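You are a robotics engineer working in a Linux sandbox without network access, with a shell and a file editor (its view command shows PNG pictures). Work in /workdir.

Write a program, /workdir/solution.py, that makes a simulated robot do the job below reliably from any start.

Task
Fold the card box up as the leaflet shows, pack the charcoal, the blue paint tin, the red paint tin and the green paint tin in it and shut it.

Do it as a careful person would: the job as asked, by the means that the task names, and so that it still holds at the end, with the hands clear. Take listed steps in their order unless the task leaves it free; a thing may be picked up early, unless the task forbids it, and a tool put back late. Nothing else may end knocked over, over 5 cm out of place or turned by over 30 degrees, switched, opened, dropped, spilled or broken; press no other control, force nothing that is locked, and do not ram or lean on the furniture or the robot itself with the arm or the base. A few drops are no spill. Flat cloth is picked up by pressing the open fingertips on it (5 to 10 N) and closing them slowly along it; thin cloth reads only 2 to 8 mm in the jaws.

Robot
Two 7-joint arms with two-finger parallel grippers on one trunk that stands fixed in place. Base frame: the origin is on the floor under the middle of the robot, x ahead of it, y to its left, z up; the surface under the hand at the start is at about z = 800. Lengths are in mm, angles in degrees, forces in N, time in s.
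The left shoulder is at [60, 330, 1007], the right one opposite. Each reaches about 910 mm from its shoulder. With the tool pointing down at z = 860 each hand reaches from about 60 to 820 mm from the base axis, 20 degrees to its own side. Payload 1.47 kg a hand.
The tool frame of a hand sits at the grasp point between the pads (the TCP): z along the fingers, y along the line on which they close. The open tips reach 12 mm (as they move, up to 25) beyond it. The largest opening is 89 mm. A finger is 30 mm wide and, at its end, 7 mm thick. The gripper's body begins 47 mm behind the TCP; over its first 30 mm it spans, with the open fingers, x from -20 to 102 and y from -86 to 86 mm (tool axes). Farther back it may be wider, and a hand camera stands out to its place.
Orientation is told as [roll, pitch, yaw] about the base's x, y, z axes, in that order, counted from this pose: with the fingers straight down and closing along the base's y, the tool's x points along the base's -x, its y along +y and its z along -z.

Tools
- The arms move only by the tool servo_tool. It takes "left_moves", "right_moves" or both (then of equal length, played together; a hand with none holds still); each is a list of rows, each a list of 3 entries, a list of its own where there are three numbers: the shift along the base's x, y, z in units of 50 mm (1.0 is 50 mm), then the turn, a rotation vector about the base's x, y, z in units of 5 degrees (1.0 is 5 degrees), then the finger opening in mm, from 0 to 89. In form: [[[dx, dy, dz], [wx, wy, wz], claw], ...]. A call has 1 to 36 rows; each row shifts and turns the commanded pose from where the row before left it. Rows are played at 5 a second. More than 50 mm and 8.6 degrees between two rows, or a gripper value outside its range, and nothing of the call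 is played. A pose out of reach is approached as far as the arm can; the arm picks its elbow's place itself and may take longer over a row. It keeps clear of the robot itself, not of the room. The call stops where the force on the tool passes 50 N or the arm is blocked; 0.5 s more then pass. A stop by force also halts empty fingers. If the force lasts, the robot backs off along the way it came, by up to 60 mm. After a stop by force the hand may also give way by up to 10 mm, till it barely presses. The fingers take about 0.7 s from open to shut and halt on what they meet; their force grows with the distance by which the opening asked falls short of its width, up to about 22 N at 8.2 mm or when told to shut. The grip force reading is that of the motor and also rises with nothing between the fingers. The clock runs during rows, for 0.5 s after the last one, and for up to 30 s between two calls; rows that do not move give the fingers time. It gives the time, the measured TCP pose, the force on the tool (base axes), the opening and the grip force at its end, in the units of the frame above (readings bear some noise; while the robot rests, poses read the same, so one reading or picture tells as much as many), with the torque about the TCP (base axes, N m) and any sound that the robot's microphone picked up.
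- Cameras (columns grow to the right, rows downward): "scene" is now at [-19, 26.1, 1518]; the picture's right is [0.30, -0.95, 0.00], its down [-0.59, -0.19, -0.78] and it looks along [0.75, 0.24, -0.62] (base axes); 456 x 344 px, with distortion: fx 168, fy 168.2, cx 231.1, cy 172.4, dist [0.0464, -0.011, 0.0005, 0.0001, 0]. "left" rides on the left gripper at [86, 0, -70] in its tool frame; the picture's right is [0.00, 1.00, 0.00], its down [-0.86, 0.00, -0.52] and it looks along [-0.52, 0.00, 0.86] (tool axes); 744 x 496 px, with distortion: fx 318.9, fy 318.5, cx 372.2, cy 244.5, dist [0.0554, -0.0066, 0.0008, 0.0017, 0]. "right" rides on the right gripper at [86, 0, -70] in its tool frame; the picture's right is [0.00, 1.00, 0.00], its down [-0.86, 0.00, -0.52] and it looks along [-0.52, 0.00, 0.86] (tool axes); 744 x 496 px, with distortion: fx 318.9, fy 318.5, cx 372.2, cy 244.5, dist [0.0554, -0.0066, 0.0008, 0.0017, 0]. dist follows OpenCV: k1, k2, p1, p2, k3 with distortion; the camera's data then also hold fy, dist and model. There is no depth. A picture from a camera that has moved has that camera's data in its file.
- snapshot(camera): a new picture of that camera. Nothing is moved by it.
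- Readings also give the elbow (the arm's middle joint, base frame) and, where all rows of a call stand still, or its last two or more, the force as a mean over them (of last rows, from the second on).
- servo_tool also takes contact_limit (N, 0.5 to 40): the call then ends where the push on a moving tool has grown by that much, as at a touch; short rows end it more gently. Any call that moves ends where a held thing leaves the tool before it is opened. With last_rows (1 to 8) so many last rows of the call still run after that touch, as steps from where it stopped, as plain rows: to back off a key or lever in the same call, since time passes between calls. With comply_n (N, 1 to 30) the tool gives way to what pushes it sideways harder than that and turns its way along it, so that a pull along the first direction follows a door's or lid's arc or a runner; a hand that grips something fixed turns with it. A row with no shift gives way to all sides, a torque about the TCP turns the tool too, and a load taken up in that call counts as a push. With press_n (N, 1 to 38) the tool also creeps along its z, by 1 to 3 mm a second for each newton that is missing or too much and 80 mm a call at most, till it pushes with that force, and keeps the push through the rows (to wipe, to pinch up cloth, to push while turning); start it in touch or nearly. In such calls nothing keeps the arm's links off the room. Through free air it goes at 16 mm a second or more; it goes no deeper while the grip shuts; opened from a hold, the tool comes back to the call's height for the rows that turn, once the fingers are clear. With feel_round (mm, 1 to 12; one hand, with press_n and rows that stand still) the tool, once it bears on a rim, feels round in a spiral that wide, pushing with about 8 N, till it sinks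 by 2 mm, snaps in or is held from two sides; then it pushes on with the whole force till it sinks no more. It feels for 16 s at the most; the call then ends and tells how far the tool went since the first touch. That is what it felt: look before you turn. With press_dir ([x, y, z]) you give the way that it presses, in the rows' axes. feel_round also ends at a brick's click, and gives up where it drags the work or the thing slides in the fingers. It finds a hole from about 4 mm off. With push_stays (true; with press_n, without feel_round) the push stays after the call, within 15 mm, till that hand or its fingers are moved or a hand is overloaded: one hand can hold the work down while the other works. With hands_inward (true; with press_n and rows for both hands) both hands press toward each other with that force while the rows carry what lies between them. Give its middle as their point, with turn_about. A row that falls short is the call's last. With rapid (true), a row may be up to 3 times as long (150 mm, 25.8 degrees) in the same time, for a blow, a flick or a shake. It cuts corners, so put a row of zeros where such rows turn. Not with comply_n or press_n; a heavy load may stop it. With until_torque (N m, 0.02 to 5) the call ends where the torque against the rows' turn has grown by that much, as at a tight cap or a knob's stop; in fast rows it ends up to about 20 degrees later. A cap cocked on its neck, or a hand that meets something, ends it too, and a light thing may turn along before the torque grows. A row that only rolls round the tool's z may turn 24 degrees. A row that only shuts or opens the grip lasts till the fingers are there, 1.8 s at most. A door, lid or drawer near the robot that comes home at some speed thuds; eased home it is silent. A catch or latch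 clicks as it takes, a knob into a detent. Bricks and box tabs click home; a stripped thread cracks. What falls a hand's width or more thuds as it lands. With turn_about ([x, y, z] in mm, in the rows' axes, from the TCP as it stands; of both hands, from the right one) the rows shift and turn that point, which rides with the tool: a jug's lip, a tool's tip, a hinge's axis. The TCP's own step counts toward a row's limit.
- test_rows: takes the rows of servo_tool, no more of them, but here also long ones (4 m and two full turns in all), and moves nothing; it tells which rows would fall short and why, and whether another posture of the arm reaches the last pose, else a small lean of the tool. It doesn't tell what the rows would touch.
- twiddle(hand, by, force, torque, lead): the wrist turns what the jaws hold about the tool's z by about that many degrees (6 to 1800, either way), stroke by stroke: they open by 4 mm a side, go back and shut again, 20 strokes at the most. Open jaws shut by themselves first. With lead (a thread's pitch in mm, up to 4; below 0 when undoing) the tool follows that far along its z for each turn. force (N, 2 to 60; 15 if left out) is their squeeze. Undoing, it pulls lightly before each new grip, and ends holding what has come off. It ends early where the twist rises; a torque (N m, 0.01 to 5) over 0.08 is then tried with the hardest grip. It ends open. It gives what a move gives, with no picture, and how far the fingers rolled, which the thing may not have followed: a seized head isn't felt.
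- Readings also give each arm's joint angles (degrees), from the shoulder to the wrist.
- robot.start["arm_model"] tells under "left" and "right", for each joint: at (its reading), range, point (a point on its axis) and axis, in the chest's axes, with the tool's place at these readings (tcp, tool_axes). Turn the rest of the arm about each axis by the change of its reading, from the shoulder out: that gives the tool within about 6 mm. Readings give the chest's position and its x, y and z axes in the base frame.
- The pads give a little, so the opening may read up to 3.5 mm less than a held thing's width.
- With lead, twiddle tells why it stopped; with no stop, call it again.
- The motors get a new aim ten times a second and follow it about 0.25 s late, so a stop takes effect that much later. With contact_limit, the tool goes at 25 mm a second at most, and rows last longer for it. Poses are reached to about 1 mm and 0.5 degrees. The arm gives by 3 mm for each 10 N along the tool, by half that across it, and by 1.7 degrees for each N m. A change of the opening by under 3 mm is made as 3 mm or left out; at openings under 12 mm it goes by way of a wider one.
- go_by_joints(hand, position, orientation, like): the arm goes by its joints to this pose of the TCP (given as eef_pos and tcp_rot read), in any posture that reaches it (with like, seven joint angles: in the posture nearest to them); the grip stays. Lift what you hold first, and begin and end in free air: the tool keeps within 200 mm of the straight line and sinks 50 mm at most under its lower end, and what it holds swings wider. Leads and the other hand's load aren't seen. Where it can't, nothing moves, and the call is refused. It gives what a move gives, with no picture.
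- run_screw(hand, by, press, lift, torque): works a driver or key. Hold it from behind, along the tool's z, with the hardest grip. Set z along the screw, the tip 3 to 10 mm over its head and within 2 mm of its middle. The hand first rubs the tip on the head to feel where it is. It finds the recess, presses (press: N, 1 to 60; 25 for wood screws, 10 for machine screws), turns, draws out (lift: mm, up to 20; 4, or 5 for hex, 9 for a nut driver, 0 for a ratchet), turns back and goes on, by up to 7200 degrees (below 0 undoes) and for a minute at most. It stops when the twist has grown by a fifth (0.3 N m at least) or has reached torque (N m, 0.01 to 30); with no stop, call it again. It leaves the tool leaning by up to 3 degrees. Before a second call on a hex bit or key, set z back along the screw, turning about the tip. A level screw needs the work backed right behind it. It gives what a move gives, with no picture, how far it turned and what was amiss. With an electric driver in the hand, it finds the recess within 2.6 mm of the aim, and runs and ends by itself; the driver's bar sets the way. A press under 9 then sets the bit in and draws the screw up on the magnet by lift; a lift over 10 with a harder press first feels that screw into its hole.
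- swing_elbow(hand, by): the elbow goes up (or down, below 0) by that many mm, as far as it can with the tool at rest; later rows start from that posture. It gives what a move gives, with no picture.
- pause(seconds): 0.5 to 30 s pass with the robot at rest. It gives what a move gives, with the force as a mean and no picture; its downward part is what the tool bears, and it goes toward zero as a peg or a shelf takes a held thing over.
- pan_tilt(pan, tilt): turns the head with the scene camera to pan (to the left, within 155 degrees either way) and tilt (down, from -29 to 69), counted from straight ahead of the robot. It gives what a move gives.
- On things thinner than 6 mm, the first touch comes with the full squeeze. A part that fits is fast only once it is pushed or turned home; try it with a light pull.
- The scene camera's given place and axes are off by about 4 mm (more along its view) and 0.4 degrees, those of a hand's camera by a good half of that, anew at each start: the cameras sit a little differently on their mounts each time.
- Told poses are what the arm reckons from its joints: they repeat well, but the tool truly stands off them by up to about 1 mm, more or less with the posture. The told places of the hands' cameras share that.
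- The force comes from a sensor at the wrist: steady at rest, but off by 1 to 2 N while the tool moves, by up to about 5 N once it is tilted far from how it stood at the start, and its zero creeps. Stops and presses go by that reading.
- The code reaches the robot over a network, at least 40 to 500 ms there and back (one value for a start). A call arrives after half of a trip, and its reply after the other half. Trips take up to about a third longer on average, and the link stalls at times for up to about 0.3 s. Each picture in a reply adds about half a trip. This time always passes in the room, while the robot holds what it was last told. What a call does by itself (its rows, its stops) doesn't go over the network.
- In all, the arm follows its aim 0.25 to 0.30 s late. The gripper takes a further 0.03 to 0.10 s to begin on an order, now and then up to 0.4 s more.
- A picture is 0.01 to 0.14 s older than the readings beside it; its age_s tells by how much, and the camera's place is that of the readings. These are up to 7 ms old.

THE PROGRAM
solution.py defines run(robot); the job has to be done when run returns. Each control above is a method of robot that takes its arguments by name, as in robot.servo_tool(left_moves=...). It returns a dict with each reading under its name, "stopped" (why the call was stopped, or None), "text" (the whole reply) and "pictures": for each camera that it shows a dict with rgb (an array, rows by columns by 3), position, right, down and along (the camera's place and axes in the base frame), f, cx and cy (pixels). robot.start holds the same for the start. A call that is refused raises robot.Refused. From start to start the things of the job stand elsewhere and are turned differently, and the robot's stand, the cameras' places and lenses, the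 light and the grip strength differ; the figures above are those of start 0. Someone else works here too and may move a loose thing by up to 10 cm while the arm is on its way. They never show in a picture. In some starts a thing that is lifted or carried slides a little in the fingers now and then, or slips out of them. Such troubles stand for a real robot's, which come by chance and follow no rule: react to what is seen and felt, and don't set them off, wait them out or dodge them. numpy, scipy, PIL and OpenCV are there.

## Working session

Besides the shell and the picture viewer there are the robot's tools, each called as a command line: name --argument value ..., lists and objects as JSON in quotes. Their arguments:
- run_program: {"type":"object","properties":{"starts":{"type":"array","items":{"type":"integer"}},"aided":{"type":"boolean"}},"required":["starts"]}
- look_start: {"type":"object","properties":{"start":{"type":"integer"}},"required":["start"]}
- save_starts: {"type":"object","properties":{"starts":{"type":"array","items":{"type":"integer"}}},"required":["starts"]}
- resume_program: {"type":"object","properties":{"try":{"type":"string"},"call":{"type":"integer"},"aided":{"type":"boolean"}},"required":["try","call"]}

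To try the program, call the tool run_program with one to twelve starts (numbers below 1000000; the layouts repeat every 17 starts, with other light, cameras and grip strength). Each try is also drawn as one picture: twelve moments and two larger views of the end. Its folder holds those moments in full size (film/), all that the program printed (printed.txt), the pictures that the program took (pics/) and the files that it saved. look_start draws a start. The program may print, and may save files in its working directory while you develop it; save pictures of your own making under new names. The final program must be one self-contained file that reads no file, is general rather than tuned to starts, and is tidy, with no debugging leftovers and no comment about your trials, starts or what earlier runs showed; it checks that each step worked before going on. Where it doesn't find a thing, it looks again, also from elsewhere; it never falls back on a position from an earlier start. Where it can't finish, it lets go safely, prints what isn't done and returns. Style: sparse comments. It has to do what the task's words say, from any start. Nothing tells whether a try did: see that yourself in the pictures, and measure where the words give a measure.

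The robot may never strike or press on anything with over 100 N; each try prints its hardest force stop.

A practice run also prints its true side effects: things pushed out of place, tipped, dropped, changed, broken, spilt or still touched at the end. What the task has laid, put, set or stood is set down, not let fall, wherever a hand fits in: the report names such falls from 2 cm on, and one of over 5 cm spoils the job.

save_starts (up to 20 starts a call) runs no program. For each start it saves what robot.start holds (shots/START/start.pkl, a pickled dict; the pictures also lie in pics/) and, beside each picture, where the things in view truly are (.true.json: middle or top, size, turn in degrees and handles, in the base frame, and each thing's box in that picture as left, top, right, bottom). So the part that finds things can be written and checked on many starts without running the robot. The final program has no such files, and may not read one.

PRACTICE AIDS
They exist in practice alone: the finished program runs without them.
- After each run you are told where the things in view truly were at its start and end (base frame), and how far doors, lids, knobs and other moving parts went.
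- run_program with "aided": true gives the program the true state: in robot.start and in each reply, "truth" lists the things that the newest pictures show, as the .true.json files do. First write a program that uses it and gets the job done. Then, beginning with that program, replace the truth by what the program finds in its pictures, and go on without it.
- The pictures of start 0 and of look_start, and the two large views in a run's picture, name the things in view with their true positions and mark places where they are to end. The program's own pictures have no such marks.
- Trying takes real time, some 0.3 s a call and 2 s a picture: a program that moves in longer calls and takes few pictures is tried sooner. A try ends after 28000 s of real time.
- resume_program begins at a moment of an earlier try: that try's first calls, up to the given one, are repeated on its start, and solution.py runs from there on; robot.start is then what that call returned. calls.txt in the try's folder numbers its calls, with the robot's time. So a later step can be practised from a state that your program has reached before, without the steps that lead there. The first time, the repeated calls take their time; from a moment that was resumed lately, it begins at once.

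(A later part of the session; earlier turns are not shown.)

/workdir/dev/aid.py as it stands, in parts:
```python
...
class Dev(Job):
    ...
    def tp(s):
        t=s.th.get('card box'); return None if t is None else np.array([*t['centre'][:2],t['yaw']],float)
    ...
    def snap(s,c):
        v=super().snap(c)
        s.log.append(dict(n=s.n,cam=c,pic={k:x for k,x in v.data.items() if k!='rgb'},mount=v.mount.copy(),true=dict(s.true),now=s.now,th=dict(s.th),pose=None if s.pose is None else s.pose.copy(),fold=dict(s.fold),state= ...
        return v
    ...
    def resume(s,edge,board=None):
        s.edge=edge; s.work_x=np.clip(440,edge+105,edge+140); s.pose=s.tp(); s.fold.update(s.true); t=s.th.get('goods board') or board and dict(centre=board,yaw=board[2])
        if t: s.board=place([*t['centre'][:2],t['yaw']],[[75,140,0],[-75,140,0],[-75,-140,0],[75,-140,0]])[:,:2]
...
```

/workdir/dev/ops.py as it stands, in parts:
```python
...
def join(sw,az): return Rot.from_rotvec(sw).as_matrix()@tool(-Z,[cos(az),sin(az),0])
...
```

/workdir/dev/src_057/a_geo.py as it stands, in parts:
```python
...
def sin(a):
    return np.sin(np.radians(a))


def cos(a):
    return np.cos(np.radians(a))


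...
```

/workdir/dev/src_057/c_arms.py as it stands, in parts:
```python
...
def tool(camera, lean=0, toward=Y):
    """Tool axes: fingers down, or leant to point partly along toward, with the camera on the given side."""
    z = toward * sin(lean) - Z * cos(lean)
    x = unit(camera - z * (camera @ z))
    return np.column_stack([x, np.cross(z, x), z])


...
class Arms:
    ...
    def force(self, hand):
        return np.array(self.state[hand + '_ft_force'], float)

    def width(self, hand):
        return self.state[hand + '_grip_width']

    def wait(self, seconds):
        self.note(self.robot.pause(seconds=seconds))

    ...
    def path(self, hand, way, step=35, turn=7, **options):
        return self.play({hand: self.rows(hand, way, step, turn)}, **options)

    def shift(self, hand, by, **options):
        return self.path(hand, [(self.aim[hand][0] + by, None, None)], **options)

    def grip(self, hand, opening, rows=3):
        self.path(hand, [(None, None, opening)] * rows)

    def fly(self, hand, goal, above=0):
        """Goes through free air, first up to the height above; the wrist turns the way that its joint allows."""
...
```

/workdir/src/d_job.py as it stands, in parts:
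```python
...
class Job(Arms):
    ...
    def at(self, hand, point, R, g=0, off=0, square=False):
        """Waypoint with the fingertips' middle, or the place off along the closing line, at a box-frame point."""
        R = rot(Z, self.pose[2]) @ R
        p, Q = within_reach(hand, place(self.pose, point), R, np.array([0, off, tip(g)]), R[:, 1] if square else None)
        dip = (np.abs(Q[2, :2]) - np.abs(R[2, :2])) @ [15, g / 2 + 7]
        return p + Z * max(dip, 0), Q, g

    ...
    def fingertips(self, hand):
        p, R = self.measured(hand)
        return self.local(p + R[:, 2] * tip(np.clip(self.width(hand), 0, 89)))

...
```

```bash
cd /workdir; for s in 3 6 8 10; do echo == $s; grep -v "crack" runs/059_start$s/trace.txt | head -40; done; ls runs/059_start6 runs/059_start6/pics | head -80
```

```text
== 3
 10   23s calibrate left [604. 293. 170.] err [-0.6  0.4  0.1] 
 20   37s survey  [604. 293. 170.] err [-0.6  0.4  0.1] 
 32   66s slide  [598. 186. 116.] err [0. 0. 0.] 
 45   95s slide  [609. 173.  70.] err [0. 0. 0.] 
 57  125s slide  [641. 169.  16.] err [0. 0. 0.] 
 69  149s slide  [639. 171.  -1.] err [0. 0. 0.] 
 76  164s calibrate right [639. 171.  -1.] err [-0.9 -0.1  0.1] 
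101  221s fold_side side- [644. 171.  -1.] err [0. 0. 0.] ear-+=-34 side-=92 ear--=-34
110  237s slide  [587. 168.  -4.] err [0. 0. 0.] 
122  259s slide  [578. 171.   1.] err [0. 0. 0.] 
147  316s fold_side side+ [578. 173.   1.] err [0. 0. 0.] ear++=-14 side+=74 ear+-=-14
154  341s fold_ear ear-+ [578. 173.   1.] err [0. 0. 0.] ear-+=88 side-=90
161  367s fold_ear ear++ [578. 173.   1.] err [0. 0. 0.] ear++=88 side+=86
175  409s fold_ear ear+- [576. 170.   1.] err [0. 0. 0.] ear+-=88
189  450s fold_ear ear-- [575. 167.   1.] err [0. 0. 0.] ear--=87
206  488s raise_front  [575. 169.   1.] err [0. 0. 0.] front=41 top=29
   !! 216 heard: click, click
219  516s roll_front  [575. 168.   1.] err [0. 0. 0.] side+=90 front=90 top=81 inner=98 ear--=90
231  537s draw_tray  [622.  49.   0.] err [0. 0. 0.] 
   STOPPED: stopped in row 17 (right hand): the force on the tool passed its limit at 50 N (the readings are fro
raise the back wall: stopped in row 17 (right hand): the force on the tool passed its limit at 50 N (the readings are from after the stop); the commanded pose is now the measured one
277  635s raise_back  [628.  50.   0.] err [0. 0. 0.] flap=50 lid=0 back=2
302  692s fold_wing wing- [625.  48.   0.] err [0. 0. 0.] wing-=87
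   !! 310 left hand out of reach, approached as far as the arm can: row 4 (row 4: the arm is stretched; short by 13.0 mm and 0.0 degrees)
319  733s fold_wing wing+ [625.  48.   0.] err [0. 0. 0.] wing+=86
327  754s fold_flap  [625.  48.   0.] err [0. 0. 0.] flap=73
339  775s draw_tray  [579.  52.   0.] err [0. 0. 0.] back=4
353  819s raise_lid  [579.  51.   0.] err [0. 0. 0.] lid=-2 back=38
    packed charcoal [-1. 46. 13.]
366  843s pack charcoal [579.  51.   0.] err [0. 0. 0.] 
    packed blue [ 52. -23.  13.]
381  866s pack blue [579.  51.   0.] err [0. 0. 0.] 
    packed red [  1. -21.  13.]
396  887s pack red [579.  51.   0.] err [0. 0. 0.] 
    packed green [-52. -22.  13.]
411  908s pack green [579.  51.   0.] err [0. 0. 0.] 
   in flap=106 lid=74 back=90 wing+=88 [580.  49.   0.] [-2.7  4.2 10.6] [-0.5 -4.3 -0.5]
   stop flap=96 lid=81 back=90 wing-=88 [580.  50.   0.] [ 1.3 -0.6  1.3] [-0.9 -3.2 -0.4]
   pressed flap=88 lid=92 wing+=88 wing-=88 [580.  53.   0.] [-3.6  1.9 13.3] [-0.5 -0.5 -0.9]
441  990s shut  [581.  53.   0.] err [0. 0. 0.] wing+=88 ear++=90 flap=87 lid=92 back=88
== 6
 10   22s calibrate left [486. 112.  13.] err [0.2 1.5 0.3] 
 16   30s survey  [486. 112.  13.] err [0.2 1.5 0.3] 
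 28   52s slide  [448. 160.  -1.] err [0. 0. 0.] 
 35   64s calibrate right [448. 160.  -1.] err [ 0.7 -0.8 -0.4] 
 59  119s fold_side side- [454. 162.  -2.] err [0. 0. 0.] ear--=-34 side-=92 ear-+=-33
 68  134s slide  [417. 163.  -4.] err [0. 0. 0.] 
 93  189s fold_side side+ [417. 165.  -4.] err [0. 0. 0.] ear+-=-16 side+=74 ear++=-16
100  213s fold_ear ear-+ [418. 165.  -4.] err [0. 0. 0.] side-=88 ear-+=88
107  238s fold_ear ear++ [418. 165.  -4.] err [0. 0. 0.] side+=86 ear++=88
121  280s fold_ear ear+- [414. 163.  -3.] err [0. 0. 0.] ear+-=86
136  322s fold_ear ear-- [414. 162.  -3.] err [0. 0. 0.] ear--=87
152  355s raise_front  [415. 163.  -3.] err [0. 0. 0.] front=43 inner=31
167  382s roll_front  FALSE [415. 162.  -3.] err [0. 0. 0.] side-=90 front=51 top=31 inner=71 side+=88
182  420s roll_front  FALSE [415. 163.  -3.] err [0. 0. 0.] side-=92 front=41
197  457s roll_front  FALSE [415. 163.  -3.] err [0. 0. 0.] top=26 inner=69
Traceback (most recent call last):
  File "solution.py", line 951, in run
    try: main(s)
         ~~~~^^^
  File "solution.py", line 893, in main
    s.survey(); s.build(); print(s.mount)
                ~~~~~~~^^
  File "solution.py", line 879, in build
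    self.step('roll the inner wall into its slots', self.roll_front)
    ~~~~~~~~~^^^^^^^^^^^^^^^^^^^^^^^^^^^^^^^^^^^^^^^^^^^^^^^^^^^^^^^
  File "solution.py", line 859, in step
    raise Failed(what)
<run_path>.Failed: roll the inner wall into its slots
197  457s end [415. 163.  -3.] err [0. 0. 0.] 
== 8
 10   23s calibrate left [563. 252.  26.] err [0.4 0.1 0.1] 
 16   36s survey  [563. 252.  26.] err [0.4 0.1 0.1] 
 28   64s slide  [551. 247.   0.] err [0. 0. 0.] 
 35   76s slide  [543. 249.   0.] err [0. 0. 0.] 
 42   90s calibrate right [543. 249.   0.] err [ 0.7  1.2 -0.2] 
 67  153s fold_side side- [549. 251.  -1.] err [0. 0. 0.] side-=93 ear--=-35 ear-+=-35
 76  173s slide  [488. 206.  -3.] err [0. 0. 0.] 
 88  198s slide  [481. 203.   1.] err [0. 0. 0.] 
114  261s fold_side side+ [482. 205.   1.] err [0. 0. 0.] ear++=-18 side+=76 ear+-=-18
121  288s fold_ear ear-+ [482. 205.   1.] err [0. 0. 0.] side-=89 ear-+=87
128  314s fold_ear ear++ [482. 205.   1.] err [0. 0. 0.] ear++=86 side+=86
142  360s fold_ear ear+- [479. 203.   2.] err [0. 0. 0.] ear+-=88
156  402s fold_ear ear-- [477. 200.   1.] err [0. 0. 0.] ear--=88
172  442s raise_front  [478. 201.   1.] err [0. 0. 0.] front=43 top=8 inner=28
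187  475s roll_front  FALSE [477. 200.   1.] err [0. 0. 0.] front=51 top=27 inner=73 side+=89
202  517s roll_front  FALSE [478. 201.   1.] err [0. 0. 0.] side-=92 front=47
217  559s roll_front  FALSE [479. 203.   2.] err [0. 0. 0.] front=41 inner=104
Traceback (most recent call last):
  File "solution.py", line 951, in run
    try: main(s)
         ~~~~^^^
  File "solution.py", line 893, in main
    s.survey(); s.build(); print(s.mount)
                ~~~~~~~^^
  File "solution.py", line 879, in build
    self.step('roll the inner wall into its slots', self.roll_front)
    ~~~~~~~~~^^^^^^^^^^^^^^^^^^^^^^^^^^^^^^^^^^^^^^^^^^^^^^^^^^^^^^^
  File "solution.py", line 859, in step
    raise Failed(what)
<run_path>.Failed: roll the inner wall into its slots
217  559s end [479. 203.   2.] err [0. 0. 0.] 
== 10
 10   22s calibrate left [665.  99.  27.] err [-1.  -0.6  0.2] 
 16   32s survey  [665.  99.  27.] err [-1.  -0.6  0.2] 
 28   58s slide  [650. 157.   0.] err [0. 0. 0.] 
 36   70s slide  [641. 166.   0.] err [0. 0. 0.] 
 43   82s calibrate right [641. 166.   0.] err [ 0.   0.9 -0.2] 
 68  138s fold_side side- [646. 168.   0.] err [0. 0. 0.] ear-+=-37 side-=93 ear--=-37
 77  153s slide  [584. 165.  -3.] err [0. 0. 0.] 
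102  209s fold_side side+ [585. 166.  -2.] err [0. 0. 0.] ear++=-13 side+=75 ear+-=-13
109  236s fold_ear ear-+ [586. 167.  -2.] err [0. 0. 0.] ear-+=88 side-=89
116  260s fold_ear ear++ [586. 167.  -2.] err [0. 0. 0.] ear++=86 side+=86
130  301s fold_ear ear+- [581. 165.  -2.] err [0. 0. 0.] ear+-=85
146  344s fold_ear ear-- [579. 162.  -2.] err [0. 0. 0.] ear--=88
163  379s raise_front  [580. 164.  -2.] err [0. 0. 0.] front=42 top=10 inner=20
178  407s roll_front  FALSE [580. 163.  -2.] err [0. 0. 0.] front=49 top=32 inner=69
   STOPPED: stopped in row 7 (right hand): the force on the tool passed its limit at 57 N (the readings are from
roll the inner wall into its slots: stopped in row 7 (right hand): the force on the tool passed its limit at 57 N (the readings are from after the stop); the commanded pose is now the measured one
   STOPPED: stopped in row 7 (right hand): the force on the tool passed its limit at 54 N (the readings are from
roll the inner wall into its slots: stopped in row 7 (right hand): the force on the tool passed its limit at 54 N (the readings are from after the stop); the commanded pose is now the measured one
Traceback (most recent call last):
  File "solution.py", line 951, in run
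    try: main(s)
         ~~~~^^^
  File "solution.py", line 893, in main
    s.survey(); s.build(); print(s.mount)
                ~~~~~~~^^
  File "solution.py", line 879, in build
    self.step('roll the inner wall into its slots', self.roll_front)
    ~~~~~~~~~^^^^^^^^^^^^^^^^^^^^^^^^^^^^^^^^^^^^^^^^^^^^^^^^^^^^^^^
  File "solution.py", line 859, in step
    raise Failed(what)
<run_path>.Failed: roll the inner wall into its slots
205  462s end [585. 167.  -1.] err [0. 0. 0.] side-=91 front=40 top=27
runs/059_start6:
calls.txt
film
film.png
log.pkl
pics
printed.txt
solution.py
trace.txt

runs/059_start6/pics:
000_left.json
000_left.png
000_right.json
000_right.png
000_scene.json
000_scene.png
005_left.json
005_left.png
008_left.json
008_left.png
010_left.json
010_left.png
013_left.json
013_left.png
015_left.json
015_left.png
019_right.json
019_right.png
036_left.json
036_left.png
040_right.json
040_right.png
042_right.json
042_right.png
045_right.json
045_right.png
053_left.json
053_left.png
077_left.json
077_left.png
088_left.json
088_left.png
095_left.json
095_left.png
118_left.json
118_left.png
127_left.json
127_left.png
136_left.json
136_left.png
144_left.json
144_left.png
153_left.json
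153_left.png
162_right.json
162_right.png
170_right.json
170_right.png
188_right.json
188_right.png
204_right.json
204_right.png
221_right.json
221_right.png
237_right.json
237_right.png
```

```bash
cd /workdir; cat src/b_see.py; cat dev/sheet.py dev/mk.sh
```

```text
class View:
    """A picture with its camera; mount corrects the camera's told place and axes."""

    def __init__(self, picture, mount=np.zeros(6)):
        self.data, self.mount = picture, mount
        self.rgb = np.asarray(picture['rgb'], np.float32)
        self.axes = np.array([picture['right'], picture['down'], picture['along']])
        self.eye = np.array(picture['position'], float)
        self.grey = np.log(self.rgb.mean(2) + 12)
        soft = cv2.GaussianBlur(self.rgb, (0, 0), 1.2)
        brown = (soft[..., 0] - soft[..., 2] > 0.09 * soft[..., 0] + 4).astype(np.uint8)
        brown = cv2.morphologyEx(brown, cv2.MORPH_CLOSE, np.ones((7, 7), np.uint8))
        self.brown = cv2.erode(brown, np.ones((9, 9), np.uint8)).astype(np.float32)

    def project(self, points, mount=None):
        mount, c = self.mount if mount is None else mount, self.data
        d = ((points - self.eye) @ self.axes.T - mount[:3]) @ Rotation.from_rotvec(mount[3:], degrees=True).as_matrix()
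        x, y = np.moveaxis(d[..., :2] / np.maximum(d[..., 2:], 1), -1, 0)
        k1, k2, p1, p2, k3 = c['dist']
        r = np.minimum(x * x + y * y, 3)
        u = x * k + 2 * p1 * x * y + p2 * (r + 2 * x * x)
        v = y * k + 2 * p2 * x * y + p1 * (r + 2 * y * y)
        return np.stack([u * c['f'] + c['cx'], v * c['fy'] + c['cy']], -1)

    def plane(self, xs, ys, z):
        """Pixels of a level grid; rows run along x, columns along y."""
        return self.project(np.stack(np.broadcast_arrays(xs[:, None], ys[None], float(z)), -1))


def sample(image, pixels):
    flat = pixels.reshape(-1, *pixels.shape[-2:]).astype(np.float32)
    return cv2.remap(image, flat, None, cv2.INTER_LINEAR).reshape(pixels.shape[:-1] + image.shape[2:])


def find_table_edge(view):
    """x of the bench's front edge: the strongest straight step from dark to bright."""
    xs, ys = np.arange(180., 680, 2), np.arange(-200., 700, 6)
    grey = sample(view.grey, view.plane(xs, ys, TABLE))
    grey[grey < 3.6] = np.nan
    step = grey[4:] - grey[:-4]
    seen = np.isfinite(step)
    score = np.clip(np.nan_to_num(step), -0.4, 0.4).sum(1) / np.maximum(seen.sum(1), 40)
    score = gaussian_filter1d(score, 1)
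    return xs[score.argmax() + 2] if score.max() > 0.15 else None


def grid_lines(fold):
    """Dark lines on the card that lies flat, as end points in the box frame."""
    flat = lambda *names: all(abs(fold[n]) < 4 for n in names)
    across = lambda y, x0, x1: [[x0, y, 3], [x1, y, 3]]
    along = lambda x, y0, y1: [[x, y0, 3], [x, y1, 3]]
    lines = []
    if flat('front'):
        lines += [across(-81.5, -85, -72), across(-81.5, -28, 28), across(-81.5, 72, 85)]
        lines += [across(-76, 34, 66), across(-76, -66, -34)]
    if flat('front', 'top', 'inner'):
        lines += [across(-139.3, -85, 85)]
    if flat('back', 'lid'):
        lines += [across(81.5, -85, 85), across(132.5, -82, 82)]
        lines += [across(285.5, -76, 76)] * flat('flap')
    for e, s in ((1, '+'), (-1, '-')):
        lines += [along(e * 87, 145, 272)] * flat('back', 'lid', 'wing' + s)
        if flat('side' + s):
            lines += [along(e * 91.5, -72, 72), along(e * 93, 85, 130), along(e * 93, -130, -85)]
            lines += [across(78.5, e * 98, e * 138), across(-78.5, e * 98, e * 138)]
    return np.array(lines, float).reshape(-1, 2, 3)


def search_box(view, lines, centre, span, yaws):
    """The pose at which the level lines lie best on dark lines of the picture."""
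    half, m = int((span + 340) / 2), int(span / 2)
    axis = np.arange(-half, half + 1) * 2.
    planes = {}
    for z in set(lines[:, 0, 2]):
        pixels = view.plane(centre[0] + axis, centre[1] + axis, TABLE + z)
        planes[z] = np.dstack([sample(view.grey, pixels), sample(view.brown, pixels)])
    best = (0, None)
    for yaw in yaws:
        total, turn = 0, cv2.getRotationMatrix2D((half, half), -float(yaw), 1)
        for z, plane in planes.items():
            grey, brown = cv2.split(cv2.warpAffine(plane, turn, plane.shape[:2]))
            for k in (0, 1):
                g, b = (grey, brown) if k == 0 else (grey.T.copy(), brown.T)
                g = cv2.GaussianBlur(g, (0, 0), sigmaX=1, sigmaY=4)
                dark = np.minimum(np.roll(g, 3, 1), np.roll(g, -3, 1)) - g
                sums = np.cumsum(np.tanh(np.maximum(dark, 0) / 0.03) * b, 0)
                for line in lines[(lines[:, 0, 2] == z) & (lines[:, 0, 1 - k] == lines[:, 1, 1 - k])]:
                    a, c = np.sort(np.round(line[:, k] / 2).astype(int)) + half - m
                    j = int(round(line[0, 1 - k] / 2)) + half - m
                    part = (sums[c:c + 2 * m + 1] - sums[a:a + 2 * m + 1])[:, j:j + 2 * m + 1]
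                    total = total + (part.T if k else part)
        i, j = np.unravel_index(total.argmax(), total.shape)
        if total[i, j] > best[0]:
            best = total[i, j], np.r_[centre[:2] + rot(Z, yaw)[:2, :2] @ [2. * (i - m), 2. * (j - m)], yaw]
    return best[1]


OFFSETS = np.arange(-32, 32.1, 0.5)


def pieces(lines, length=30):
    out = []
    for a, b in lines:
        n = max(1, round(np.linalg.norm(b - a) / length))
        out += [[a + (b - a) * k / n, a + (b - a) * (k + 1) / n] for k in range(n)]
    return np.array(out)


def profiles(view, ends):
    """Grey across each piece of line at OFFSETS (mm), the share of card there, and pixels per mm across."""
    a, b = np.moveaxis(view.project(ends), 1, 0)
    normal = (b - a)[:, ::-1] * [1, -1] / (np.linalg.norm(b - a, axis=1, keepdims=True) + 1e-6)
    normal *= view.data['f'] / np.maximum((ends.mean(1) - view.eye) @ view.axes[2], 30)[:, None]
    along = a[:, None] + (b - a)[:, None] * np.linspace(0.03, 0.97, 16)[:, None]
    pixels = along[:, :, None] + normal[:, None, None] * OFFSETS[:, None]
    return sample(view.grey, pixels).mean(1), sample(view.brown, pixels).min(1), normal


def darkness(grey):
    g = gaussian_filter1d(grey, 2.2, axis=-1)
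    left, right = np.roll(g, 8, -1) - g, np.roll(g, -8, -1) - g
    return np.clip(np.minimum((left + right) / 2, 2 * np.minimum(left, right)), 0, None)


def match_lines(view, lines, pose):
    """Finds the lines near pose. Gives the better pose, the matches and how clearly the lines show."""
    ends = pieces(lines)
    middle = ends.mean(1)
    grey, brown, normal = profiles(view, place(pose, ends))
    dark = darkness(grey) * brown
    vote = np.tanh(dark / 0.035)
    pixel, across = view.project(place(pose, middle)), normal / (normal ** 2).sum(1, keepdims=True)
    slope = np.array([((view.project(place(pose + d, middle)) - pixel) * across).sum(1) for d in np.eye(3)])
    tries = np.mgrid[-12:13, -12:13, -4:4.1:0.5].reshape(3, -1).T
    index = np.clip(np.round((tries @ slope - OFFSETS[0]) * 2).astype(int), 6, len(OFFSETS) - 7)
    rows = np.arange(len(ends))
    best = vote[rows, index].sum(1).argmax()
    window = index[best][:, None] + np.arange(-5, 6)
    weight = np.maximum(dark[rows[:, None], window] - 0.6 * dark[rows[:, None], window].max(1, keepdims=True), 0) + 1e-9
    offset = (weight * OFFSETS[window]).sum(1) / weight.sum(1)
    strength = vote[rows[:, None], window].max(1)
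    seen, is_x = brown[rows, index[best]] > 0.5, ends[:, 0, 0] == ends[:, 1, 0]
    clear = min(vote[rows, index[best]][seen & k].sum() / ((seen & k).sum() + 1.5) for k in (is_x, ~is_x))
    return pose + tries[best], (view, middle, pixel + normal * offset[:, None], across, strength), clear


def solve(matches, pose, mount=None):
    """Least squares over the matches for the pose and, where one is given, the camera's mount."""
    def misses(p):
        own = None if mount is None else p[3:]
        out = [((v.project(place(p, m), own) - px) * n).sum(1) * w for v, m, px, n, w in matches]
        return np.concatenate(out + [(p[:3] - pose) * 0.02] + ([] if mount is None else [p[3:] / [4, 4, 5, .5, .5, .5]]))
    return least_squares(misses, np.r_[pose, [] if mount is None else mount], loss='soft_l1', f_scale=0.5, diff_step=None).x


def colours(view, pixels):
    """Brightness and two log colour ratios (blue to red, green to the others), relative to the wood."""
    def split(rgb):
        r, g, b = np.moveaxis(np.log(rgb + 8), -1, 0)
        return np.stack([(r + g + b) / 3, b - r, g - (r + b) / 2], -1)
    table = view.plane(np.arange(480., 720, 8), np.arange(-500., 600, 8), TABLE)
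    wood = np.median(split(sample(view.rgb, table)[sample(view.brown, table) > 0.5]), 0)
    return split(sample(view.rgb, pixels)) - wood


def find_board(view):
    """Corners of the blue-grey board that the goods lie on."""
    xs, ys = np.arange(200., 900, 2), np.arange(-600., 400, 2)
    light, blue, green = np.moveaxis(cv2.GaussianBlur(colours(view, view.plane(xs, ys, TABLE + 9)), (0, 0), 1), -1, 0)
    mask = ((blue > 0.32) & (blue < 0.9) & (light > -0.8) & (light < 0.06)).astype(np.uint8)
    count, labels, stats, _ = cv2.connectedComponentsWithStats(cv2.morphologyEx(mask, cv2.MORPH_OPEN, np.ones((3, 3), np.uint8)))
    for k in 1 + np.argsort(-stats[1:, 4])[:3]:
        box = cv2.minAreaRect((np.argwhere(labels == k) * 2. + [xs[0], ys[0]]).astype(np.float32))
        if 135 < min(box[1]) < 175 and 255 < max(box[1]) < 305:
            return cv2.boxPoints(box).astype(float)


import sys,glob,cv2,numpy as np
run=glob.glob(f'runs/{sys.argv[1]}*')[0]; fs=sorted(glob.glob(run+'/pics/*.png'))[3:]
idx=eval(sys.argv[2]); sc=float(sys.argv[3]) if len(sys.argv)>3 else 0.6
ims=[]
for i in idx:
    im=cv2.resize(cv2.imread(fs[i]),(int(744*sc),int(496*sc)),interpolation=cv2.INTER_AREA); cv2.putText(im,f'{i%len(fs)} '+fs[i].split('/')[-1][:-4],(5,15),0,.5,(0,255,255),1); ims.append(im)
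n=int(1500//(744*sc))
while len(ims)%n: ims.append(ims[0]*0)
cv2.imwrite('dev/s.png',np.vstack([np.hstack(ims[k:k+n]) for k in range(0,len(ims),n)]))
cd /workdir; cat src/[a-f]_*.py dev/${1:-m}.py dev/aid.py > solution.py
```

```bash
cd /workdir; sed -n 128,172p runs/059_start6/calls.txt | cut -c1-220; python3 dev/sheet.py 059_start6 "[-6,-5,-4,-3]" 1.0
```

```text
128 296.1 s servo_tool
129 296.1 s snapshot
130 300.1 s servo_tool
131 301.7 s servo_tool
132 306.3 s servo_tool
133 314.9 s pause
134 318.3 s servo_tool
135 321.6 s servo_tool
136 321.7 s snapshot
137 323.3 s servo_tool
138 324.9 s servo_tool
139 326.7 s servo_tool
140 328.1 s servo_tool
141 329.2 s servo_tool
142 330.0 s servo_tool
143 334.0 s servo_tool
144 337.6 s pause
145 338.9 s servo_tool
146 341.7 s servo_tool
147 345.1 s servo_tool
148 348.8 s servo_tool
149 352.4 s pause
150 354.2 s servo_tool
151 355.4 s servo_tool
152 355.4 s snapshot
153 356.9 s servo_tool
154 358.0 s servo_tool
155 361.6 s servo_tool
156 366.1 s servo_tool
157 370.7 s servo_tool
158 372.3 s servo_tool
159 373.7 s servo_tool
160 375.6 s servo_tool
161 376.8 s servo_tool
162 377.8 s servo_tool
163 378.8 s servo_tool
164 379.8 s servo_tool
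165 380.8 s servo_tool
166 382.3 s servo_tool
167 382.3 s snapshot
168 383.8 s servo_tool
169 384.9 s servo_tool
170 388.9 s servo_tool
171 394.1 s servo_tool
172 398.5 s servo_tool
```

View /workdir/dev/s.png

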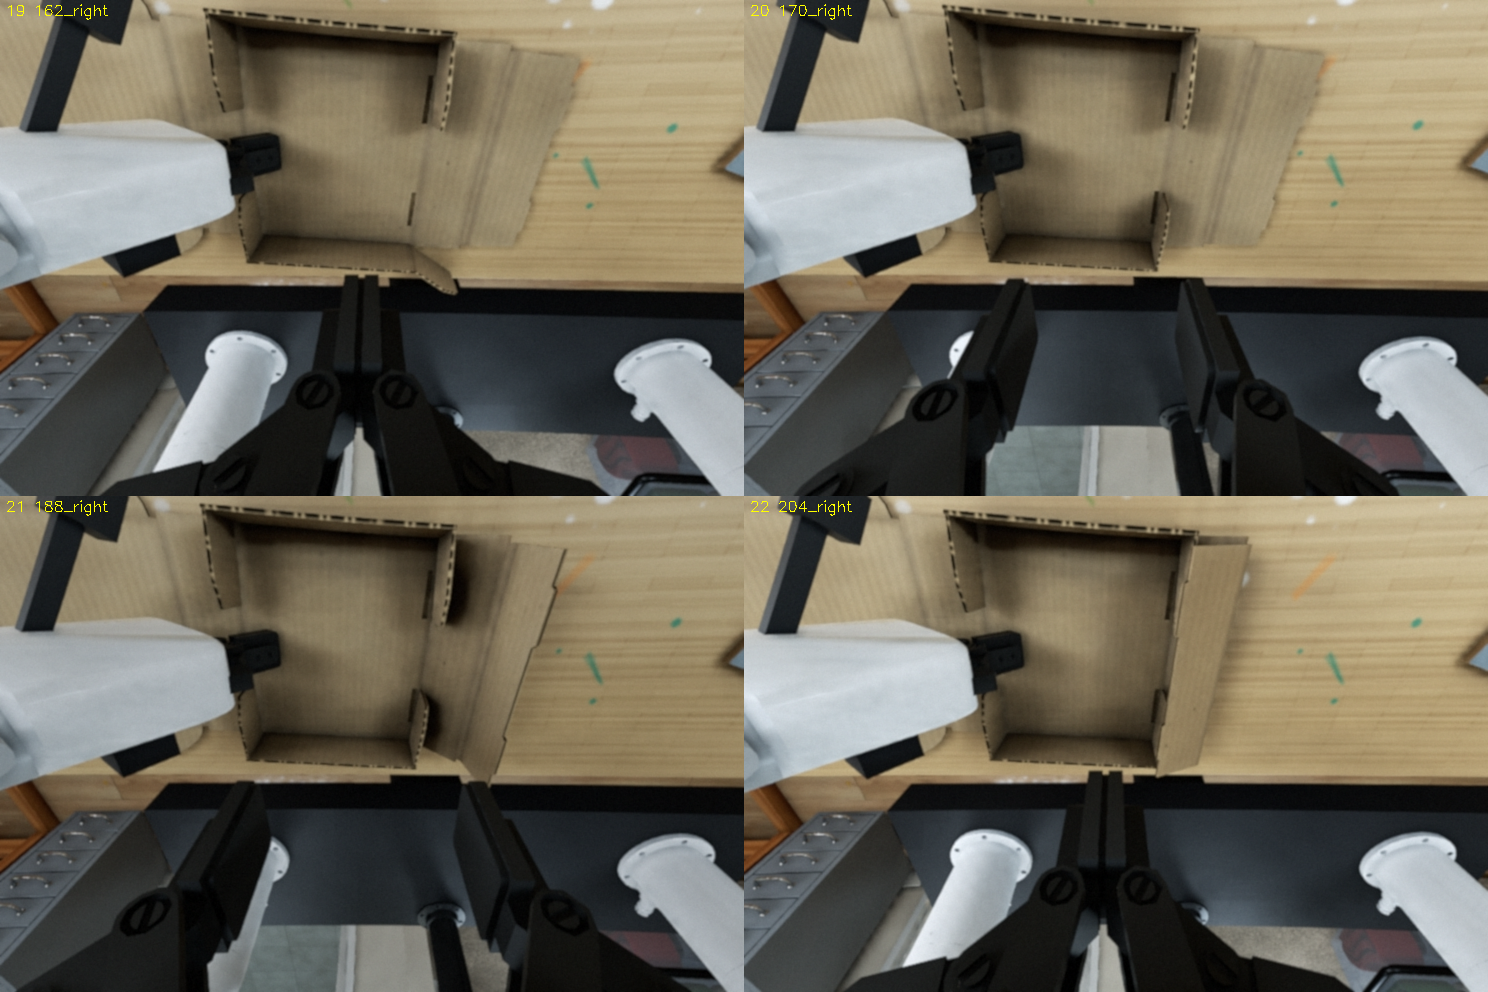

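```bash
cd /workdir; cat > dev/t1.py <<'EOF'
TRACE=[]
def sf(s,t):
    s.snap('scene'); print('  ',t,' '.join(f"{k}={s.true[k]:.0f}" for k in ('front','top','inner','ear--','ear+-','side-','side+')),s.fingertips('right'),round(s.width('right'),1),s.force('right'),s.tp())
def main(s):
    s.snap('scene'); s.resume(270); s.holding['left']=(0,55); self=s
    hand, R = 'right', tool(X)
    jaws = lambda inner, outer, z: self.at(hand, [0, (inner + outer) / 2, z], R, inner - outer, 0, True)
    def rolled(a, t, r):
        u = lambda b: np.array([-cos(b), sin(b)])
        b = a + t
        y, z = [-81.5, 1.5] + 51 * u(a) + 6.3 * u(a + np.interp(t, [0, 110, 180], [0, 15, 90])) + r * u(b) - 1.5 * u(b + 90)
        y -= np.interp(b, [170, 190], [7, 0])
        return jaws(y, min(y, np.interp(b, [215, 235], [-94, -83])) if a >= 90 else y, z)
    self.fly(hand, jaws(-178, -178, 130), 140)
    self.path(hand, [jaws(-175, -175, 60)], step=25); sf(s,'down')
    self.path(hand, [rolled(a, 30, 32) for a in np.arange(35, 91, 5)], step=10); sf(s,'up')
    for T in range(35,131,20):
        self.path(hand, [rolled(90, t, np.interp(t, [30, 60], [32, 36])) for t in np.arange(T, T+16, 5)]); sf(s,T+15)
    squeeze = ((-42, -92, 22), (-48, -88, 13), (-54, -84, 9), (-58, -83, 8), (-62, -83, 8), (-66, -83, 9), (-70, -83, 11), (-73, -83, 12))
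    for row in squeeze:
        self.path(hand, [jaws(*row)]*2, step=5); sf(s,row)
    self.grip(hand, 0, 4); sf(s,'pinch'); s.snap('right')
    self.grip(hand, 50, 2); sf(s,'open')
    self.path(hand, [jaws(-53, -103, 90), jaws(-74, -74, 90), jaws(-74, -74, 62)], step=20); sf(s,'over')
EOF
sh dev/mk.sh t1
```

```text
(no output)
```

resume_program --try "059_start6" --call 152 --aided true

```text
start 6: the program ran to its end; ended at 385 s after 39 calls; force stops 0; side effects: paint parcel is still touched; paint parcel inner is still touched; picture: runs/060_start6/film.png
truly, at the start (base frame, mm): card box middle [486.0, 112.0, 801.0], turned 13.0 degrees; charcoal middle [415.0, -265.0, 819.0], turned -107.0 degrees; card box inside top [485.0, 113.0, 803.0], turned 13.0 degrees; blue paint tin middle [615.0, -300.0, 819.0], turned -120.0 degrees; red paint tin middle [533.0, -345.0, 819.0], turned -105.0 degrees; green paint tin middle [499.0, -258.0, 819.0], turned -90.0 degrees; card box left front ear middle [396.0, -20.0, 801.0], turned to -0.0 degrees (shut 90.0, open 0.0); card box left side middle [371.0, 85.0, 801.0], turned to 0.0 degrees (shut 90.0, open 0.0); card box front wall middle [510.0, 7.0, 801.0], turned to -0.0 degrees (shut 90.0, open 0.0); card box wall top middle [516.0, -21.0, 801.0], turned to -0.0 degrees (shut 90.0, open 0.0); card box inner wall middle [523.0, -49.0, 801.0], turned to -0.0 degrees (shut 90.0, open 0.0); card box left back ear middle [347.0, 189.0, 801.0], turned to 0.0 degrees (shut 90.0, open 0.0); card box back wall middle [461.0, 216.0, 801.0], turned to -0.0 degrees (shut 90.0, open 0.0); card box right front ear middle [624.0, 34.0, 801.0], turned to -0.0 degrees (shut 90.0, open 0.0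); card box right side middle [600.0, 138.0, 801.0], turned to 0.0 degrees (shut 90.0, open 0.0); card box left lid wing middle [333.0, 294.0, 801.0], turned to 0.0 degrees (shut 90.0, open 0.0)
truly, at the end (base frame, mm): card box middle [415.0, 163.0, 801.0], turned -3.0 degrees; charcoal middle [415.0, -265.0, 819.0], turned -107.0 degrees; card box inside top [415.0, 165.0, 803.0], turned -3.0 degrees; blue paint tin middle [615.0, -300.0, 819.0], turned -120.0 degrees; red paint tin middle [533.0, -345.0, 819.0], turned -105.0 degrees; green paint tin middle [499.0, -258.0, 819.0], turned -90.0 degrees; card box inner wall middle [410.0, 72.0, 855.0], turned to 101.0 degrees (shut 90.0, open 0.0); card box back wall middle [421.0, 270.0, 802.0], turned to 0.0 degrees (shut 90.0, open 0.0); card box wall top middle [408.0, 49.0, 845.0], turned to 11.3 degrees (shut 90.0, open 0.0); card box left back ear middle [356.0, 246.0, 828.0], turned to 88.0 degrees (shut 90.0, open 0.0); card box right back ear middle [484.0, 238.0, 829.0], turned to 88.0 degrees (shut 90.0, open 0.0); card box front wall middle [409.0, 66.0, 822.0], turned to 52.7 degrees (shut 90.0, open 0.0); card box right front ear middle [475.0, 79.0, 829.0], turned to 85.9 degrees (shut 90.0, open 0.0); card box left front ear middle [347.0, 87.0, 828.0], turned to 86.8 degrees (shut 90.0, open 0.0); card box left side middle [323.0, 168.0, 827.0], turned to 88.4 degrees (shut 90.0, open 0.0); card box right side middle [508.0, 158.0, 827.0], turned to 85.6 degrees (shut 90.0, open 0.0)
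truly, parts that move: card box left front ear turns from 90 (shut) to 0 (open) degrees: -0 at the start, -62.7 to 146.7 on the way, 86.8 at the end; card box left side turns from 90 (shut) to 0 (open) degrees: 0 at the start, 0 to 156 on the way, 88.4 at the end; card box front wall turns from 90 (shut) to 0 (open) degrees: -0 at the start, -0.1 to 90.5 on the way, 52.7 at the end; card box wall top turns from 90 (shut) to 0 (open) degrees: -0 at the start, -0.1 to 17.5 on the way, 11.3 at the end; card box inner wall turns from 90 (shut) to 0 (open) degrees: -0 at the start, -0 to 109.2 on the way, 101 at the end; card box left back ear turns from 90 (shut) to 0 (open) degrees: 0 at the start, -62.6 to 148.9 on the way, 88 at the end; card box back wall turns from 90 (shut) to 0 (open) degrees: -0 at the start, -0 to -0 on the way, 0 at the end; card box right front ear turns from 90 (shut) to 0 (open) degrees: -0 at the start, -35.1 to 145.9 on the way, 85.9 at the end
```

```bash
cd /workdir; cat runs/060_start6/trace.txt; python3 dev/sheet.py 060_start6 "[-4]" 1.0
```

```text
   down front=43 top=6 inner=31 ear--=87 ear+-=86 side-=89 side+=86 [   0.2 -174.    60.6] 0.0 [-0.7 -0.2  0.7] [415. 163.  -3.]
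   up front=80 top=9 inner=43 ear--=89 ear+-=88 side-=88 side+=86 [ -0.  -83.2  87.7] 20.8 [-1.3 -0.6  0.9] [415. 163.  -3.]
   50 front=86 top=10 inner=48 ear--=89 ear+-=89 side-=88 side+=86 [  0.6 -77.9  83.2] 31.6 [-0.6 -0.7  1.8] [415. 163.  -3.]
   70 front=89 top=13 inner=58 ear--=90 ear+-=89 side-=88 side+=86 [  0.5 -73.1  73.9] 40.0 [-0.1  0.1  3.1] [415. 163.  -3.]
   90 front=90 top=16 inner=71 ear--=90 ear+-=90 side-=88 side+=86 [  0.2 -70.4  62.5] 46.4 [-0.2 -0.7  3.6] [415. 163.  -3.]
   110 front=90 top=18 inner=88 ear--=90 ear+-=90 side-=88 side+=86 [  0.4 -68.3  49.8] 50.0 [-1.   0.1  4.1] [415. 163.  -3.]
   130 front=90 top=17 inner=109 ear--=90 ear+-=90 side-=88 side+=86 [  0.2 -68.8  38.2] 42.4 [-0.9  0.6  4.4] [415. 163.  -3.]
   (-42, -92, 22) front=80 top=6 inner=59 ear--=89 ear+-=88 side-=88 side+=86 [  0.1 -67.2  21.5] 51.2 [-0.9 -1.3 -1. ] [415. 163.  -3.]
   (-48, -88, 13) front=86 top=3 inner=60 ear--=89 ear+-=89 side-=88 side+=86 [  0.7 -66.2  21.1] 43.6 [-4.  -3.2 11.8] [415. 163.  -3.]
   (-54, -84, 9) front=89 top=-0 inner=59 ear--=90 ear+-=90 side-=88 side+=86 [  0.8 -67.2  21.9] 43.6 [-6.3 -6.1 19.2] [415. 163.  -3.]
   (-58, -83, 8) front=89 top=-0 inner=59 ear--=90 ear+-=90 side-=88 side+=86 [  1.1 -68.   22.2] 43.6 [-6.7 -5.9 20.3] [415. 163.  -3.]
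   (-62, -83, 8) front=87 top=-0 inner=61 ear--=89 ear+-=89 side-=88 side+=86 [  1.2 -70.   21.7] 44.0 [-5.5 -4.3 18.3] [415. 163.  -3.]
   (-66, -83, 9) front=84 top=-0 inner=64 ear--=89 ear+-=89 side-=88 side+=86 [  1.1 -72.6  21. ] 44.8 [-4.7 -4.3 15.7] [415. 163.  -3.]
   (-70, -83, 11) front=82 top=0 inner=67 ear--=89 ear+-=89 side-=88 side+=86 [  1.  -74.6  20.5] 45.2 [-3.6 -3.1 11.4] [415. 163.  -3.]
   (-73, -83, 12) front=80 top=2 inner=68 ear--=89 ear+-=88 side-=88 side+=86 [  1.  -76.4  20.1] 45.2 [-3.7 -3.1 10.6] [415. 163.  -3.]
   pinch front=80 top=2 inner=68 ear--=89 ear+-=88 side-=88 side+=86 [  1.  -76.5  20. ] 45.2 [-3.6 -3.2 10.6] [415. 163.  -3.]
   open front=71 top=6 inner=60 ear--=88 ear+-=87 side-=88 side+=86 [  0.7 -76.8  22.6] 50.0 [-1.  -0.2  0.5] [415. 163.  -3.]
   over front=53 top=11 inner=101 ear--=87 ear+-=86 side-=88 side+=86 [  0.2 -73.4  62.7] 0.0 [-0.6 -0.4  2.1] [415. 163.  -3.]
```

```bash
cd /workdir; cat > dev/t1.py <<'EOF'
TRACE=[]
def sf(s,t):
    s.snap('scene'); print('  ',t,' '.join(f"{k}={s.true[k]:.0f}" for k in ('front','top','inner','ear--','ear+-')),s.fingertips('right'),round(s.width('right'),1),s.force('right'))
def main(s):
    s.snap('scene'); s.resume(270); s.holding['left']=(0,55); self=s
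    hand, R = 'right', tool(X)
    jaws = lambda inner, outer, z: self.at(hand, [0, (inner + outer) / 2, z], R, inner - outer, 0, True)
    def rolled(a, t, r):
        u = lambda b: np.array([-cos(b), sin(b)])
        b = a + t
        y, z = [-81.5, 1.5] + 51 * u(a) + 6.3 * u(a + np.interp(t, [0, 110, 180], [0, 15, 60])) + r * u(b) - 1.5 * u(b + 90)
        y -= np.interp(b, [170, 190], [7, 0])
        return jaws(y, min(y, np.interp(b, [205, 225], [-94, -83])) if a >= 90 else y, z)
    self.fly(hand, jaws(-178, -178, 130), 140)
    self.path(hand, [jaws(-175, -175, 60)], step=25); sf(s,'down')
    self.path(hand, [rolled(a, 30, 32) for a in np.arange(35, 91, 5)], step=10); sf(s,'up')
    self.path(hand, [rolled(90, t, np.interp(t, [30, 60], [32, 36])) for t in np.arange(35, 121, 5)]); sf(s,120)
    for T in range(125,180,10):
        self.path(hand, [rolled(90, t, np.interp(t, [130,160], [36, 40])) for t in np.arange(T, T+6, 5)]); sf(s,T+5)
    self.grip(hand, 0, 4); sf(s,'pinch'); s.snap('right')
    for k in range(5):
        self.shift(hand,-Z*3.2,step=1.5); sf(s,'slide')
    self.wait(4); sf(s,'wait')
    self.grip(hand, 50, 2); sf(s,'open')
    self.path(hand, [jaws(-53, -103, 90), jaws(-74, -74, 90), jaws(-74, -74, 62)], step=20); sf(s,'over')
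    for z in (56, 52, 49, 46, 43):
        self.path(hand, [jaws(-74, -74, z)], step=2); sf(s,z)
    self.shift(hand,Z*60); sf(s,'end')
EOF
sh dev/mk.sh t1
```

```text
(no output)
```

resume_program --try "059_start6" --call 152 --aided true

```text
start 6: the program ran to its end; ended at 399 s after 51 calls; force stops 0; side effects: paint parcel is still touched; picture: runs/061_start6/film.png
truly, at the start (base frame, mm): card box middle [486.0, 112.0, 801.0], turned 13.0 degrees; charcoal middle [415.0, -265.0, 819.0], turned -107.0 degrees; card box inside top [485.0, 113.0, 803.0], turned 13.0 degrees; blue paint tin middle [615.0, -300.0, 819.0], turned -120.0 degrees; red paint tin middle [533.0, -345.0, 819.0], turned -105.0 degrees; green paint tin middle [499.0, -258.0, 819.0], turned -90.0 degrees; card box left front ear middle [396.0, -20.0, 801.0], turned to -0.0 degrees (shut 90.0, open 0.0); card box left side middle [371.0, 85.0, 801.0], turned to 0.0 degrees (shut 90.0, open 0.0); card box front wall middle [510.0, 7.0, 801.0], turned to -0.0 degrees (shut 90.0, open 0.0); card box wall top middle [516.0, -21.0, 801.0], turned to -0.0 degrees (shut 90.0, open 0.0); card box inner wall middle [523.0, -49.0, 801.0], turned to -0.0 degrees (shut 90.0, open 0.0); card box left back ear middle [347.0, 189.0, 801.0], turned to 0.0 degrees (shut 90.0, open 0.0); card box back wall middle [461.0, 216.0, 801.0], turned to -0.0 degrees (shut 90.0, open 0.0); card box right front ear middle [624.0, 34.0, 801.0], turned to -0.0 degrees (shut 90.0, open 0.0); card box right side middle [600.0, 138.0, 801.0], turned to 0.0 degrees (shut 90.0, open 0.0); card box left lid wing middle [333.0, 294.0, 801.0], turned to 0.0 degrees (shut 90.0, open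 0.0)
truly, at the end (base frame, mm): card box middle [415.0, 163.0, 801.0], turned -3.0 degrees; charcoal middle [415.0, -265.0, 819.0], turned -107.0 degrees; card box inside top [415.0, 165.0, 803.0], turned -3.0 degrees; blue paint tin middle [615.0, -300.0, 819.0], turned -120.0 degrees; red paint tin middle [533.0, -345.0, 819.0], turned -105.0 degrees; green paint tin middle [499.0, -258.0, 819.0], turned -90.0 degrees; card box back wall middle [421.0, 270.0, 801.0], turned to 0.0 degrees (shut 90.0, open 0.0); card box left back ear middle [357.0, 246.0, 827.0], turned to 88.0 degrees (shut 90.0, open 0.0); card box right back ear middle [483.0, 239.0, 828.0], turned to 88.0 degrees (shut 90.0, open 0.0); card box inner wall middle [410.0, 73.0, 858.0], turned to 72.5 degrees (shut 90.0, open 0.0); card box wall top middle [409.0, 50.0, 845.0], turned to 34.0 degrees (shut 90.0, open 0.0); card box front wall middle [410.0, 66.0, 822.0], turned to 52.0 degrees (shut 90.0, open 0.0); card box left side middle [324.0, 168.0, 827.0], turned to 90.2 degrees (shut 90.0, open 0.0); card box right side middle [507.0, 158.0, 827.0], turned to 88.2 degrees (shut 90.0, open 0.0); card box right front ear middle [474.0, 80.0, 828.0], turned to 86.0 degrees (shut 90.0, open 0.0); card box left front ear middle [349.0, 87.0, 827.0], turned to 87.5 degrees (shut 90.0, open 0.0)
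truly, parts that move: card box left front ear turns from 90 (shut) to 0 (open) degrees: -0 at the start, -0 to 94.5 on the way, 87.5 at the end; card box left side turns from 90 (shut) to 0 (open) degrees: 0 at the start, 0 to 90.3 on the way, 90.2 at the end; card box front wall turns from 90 (shut) to 0 (open) degrees: -0 at the start, -0 to 90.5 on the way, 52 at the end; card box wall top turns from 90 (shut) to 0 (open) degrees: -0 at the start, -0 to 60.4 on the way, 34 at the end; card box inner wall turns from 90 (shut) to 0 (open) degrees: -0 at the start, -0 to 127 on the way, 72.5 at the end; card box left back ear turns from 90 (shut) to 0 (open) degrees: 0 at the start, 0 to 88 on the way, 88 at the end; card box back wall turns from 90 (shut) to 0 (open) degrees: -0 at the start, -0 to -0 on the way, 0 at the end; card box right front ear turns from 90 (shut) to 0 (open) degrees: -0 at the start, -0 to 94.5 on the way, 86 at the end
```

```bash
cd /workdir; cat runs/061_start6/trace.txt
```

```text
   down front=43 top=6 inner=31 ear--=87 ear+-=86 [  -0.3 -174.6   60.5] 0.0 [-0.7 -0.2  0.5]
   up front=81 top=9 inner=43 ear--=89 ear+-=88 [ -0.1 -83.9  87.5] 20.8 [-1.2 -0.7  1. ]
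   120 front=90 top=17 inner=99 ear--=90 ear+-=90 [  0.6 -68.5  44.1] 44.8 [ 0.1 -0.2  4.1]
   130 front=90 top=17 inner=110 ear--=90 ear+-=90 [  0.2 -67.3  38.8] 36.0 [0.1 0.1 4.3]
   140 front=90 top=16 inner=121 ear--=90 ear+-=90 [  0.8 -69.4  33.6] 28.4 [-1.8 -4.7  8.3]
   150 front=90 top=16 inner=126 ear--=90 ear+-=90 [  1.1 -70.4  30.3] 26.8 [-0.9 -3.7  9.4]
   160 front=90 top=23 inner=127 ear--=90 ear+-=90 [  1.1 -72.2  27.7] 23.6 [-3.  -3.9 12.7]
   170 front=90 top=37 inner=125 ear--=90 ear+-=90 [  1.1 -74.6  24. ] 18.0 [-1.3 -2.9 11.8]
   180 front=90 top=51 inner=123 ear--=90 ear+-=90 [  1.1 -77.9  21.2] 11.6 [-2.5 -2.5 10. ]
   pinch front=90 top=58 inner=121 ear--=90 ear+-=90 [  1.1 -79.2  20.4] 9.2 [-0.4 -1.9  7.8]
   slide front=90 top=58 inner=121 ear--=90 ear+-=90 [  1.1 -79.2  20.3] 9.2 [-2.4 -4.1 13. ]
   slide front=90 top=59 inner=121 ear--=90 ear+-=90 [  1.1 -79.2  20.3] 9.2 [-4.9 -7.4 20.4]
   slide front=90 top=59 inner=120 ear--=90 ear+-=90 [  1.1 -79.2  20.3] 9.2 [-6.8 -9.8 25.7]
   slide front=90 top=60 inner=120 ear--=90 ear+-=90 [  1.1 -79.1  20.2] 9.2 [ -8.8 -12.2  31.1]
   slide front=90 top=60 inner=120 ear--=90 ear+-=90 [  1.2 -79.   20.2] 9.2 [-10.6 -14.6  36.5]
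   wait front=90 top=60 inner=119 ear--=90 ear+-=90 [  1.3 -78.8  20.1] 9.2 [-10.2 -14.3  36.2]
   open front=87 top=46 inner=101 ear--=89 ear+-=89 [  1.2 -78.7  21.9] 50.0 [-1.6  1.3  0.5]
   over front=52 top=35 inner=78 ear--=87 ear+-=86 [ -0.4 -73.6  62.2] 0.0 [-0.8  0.   0.9]
   56 front=51 top=36 inner=83 ear--=87 ear+-=86 [ -0.1 -74.   57.5] 0.0 [-0.9  0.5  2.7]
   52 front=52 top=36 inner=86 ear--=88 ear+-=87 [ -0.1 -72.7  55. ] 0.0 [-1.   0.6  5.4]
   49 front=52 top=36 inner=86 ear--=88 ear+-=88 [ -0.1 -72.5  54.6] 0.0 [-3.5 -1.3  9.9]
   46 front=53 top=36 inner=86 ear--=90 ear+-=90 [ -0.1 -72.3  54.6] 0.0 [-5.4 -3.4 15.3]
   43 front=53 top=36 inner=86 ear--=94 ear+-=94 [ -0.1 -71.8  54.5] 0.0 [-6.3 -3.7 19.4]
   end front=52 top=34 inner=72 ear--=88 ear+-=86 [ -0.4 -74.3 102.4] 0.0 [-0.4 -0.1  0.3]
```

```bash
cd /workdir; cat > dev/t1.py <<'EOF'
TRACE=[]
def sf(s,t):
    s.snap('scene'); print('  ',t,' '.join(f"{k}={s.true[k]:.0f}" for k in ('front','top','inner','ear--','ear+-')),s.fingertips('right'),round(s.width('right'),1),s.force('right'),round(s.state['right_gripper_force'],1))
def main(s):
    s.snap('scene'); s.resume(470); s.holding['left']=(0,55); self=s
    hand, R = 'right', tool(X)
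    jaws = lambda inner, outer, z: self.at(hand, [0, (inner + outer) / 2, z], R, inner - outer, 0, True)
    def rolled(a, t, r):
        u = lambda b: np.array([-cos(b), sin(b)])
        b = a + t
        y, z = [-81.5, 1.5] + 51 * u(a) + 6.3 * u(a + np.interp(t, [0, 110, 180], [0, 15, 90])) + r * u(b) - 1.5 * u(b + 90)
        y -= np.interp(b, [170, 190], [7, 0])
        return jaws(y, min(y, np.interp(b, [215, 235], [-94, -83])) if a >= 90 else y, z)
    self.fly(hand, jaws(-178, -178, 130), 140)
    self.path(hand, [jaws(-175, -175, 60)], step=25); sf(s,'down')
    self.path(hand, [rolled(a, 30, 32) for a in np.arange(35, 91, 5)], step=10); sf(s,'up')
    for T in range(35,131,50):
        self.path(hand, [rolled(90, t, np.interp(t, [30, 60], [32, 36])) for t in np.arange(T, T+46, 5)]); sf(s,T+45)
    squeeze = ((-42, -92, 22), (-48, -88, 13), (-54, -84, 9), (-58, -83, 8), (-62, -83, 8), (-66, -83, 9), (-70, -83, 11), (-73, -83, 12))
    for row in squeeze:
        self.path(hand, [jaws(*row)]*2, step=5); sf(s,row)
    self.grip(hand, 0, 4); sf(s,'pinch'); s.snap('right')
    self.grip(hand, 50, 2); sf(s,'open')
    self.path(hand, [jaws(-53, -103, 90), jaws(-74, -74, 90), jaws(-74, -74, 62)], step=20); sf(s,'over')
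    for z in (56, 52, 49, 46, 43):
        self.path(hand, [jaws(-74, -74, z)], step=2); sf(s,z)
    self.shift(hand,Z*60); sf(s,'end')
EOF
sh dev/mk.sh t1
```

```text
(no output)
```

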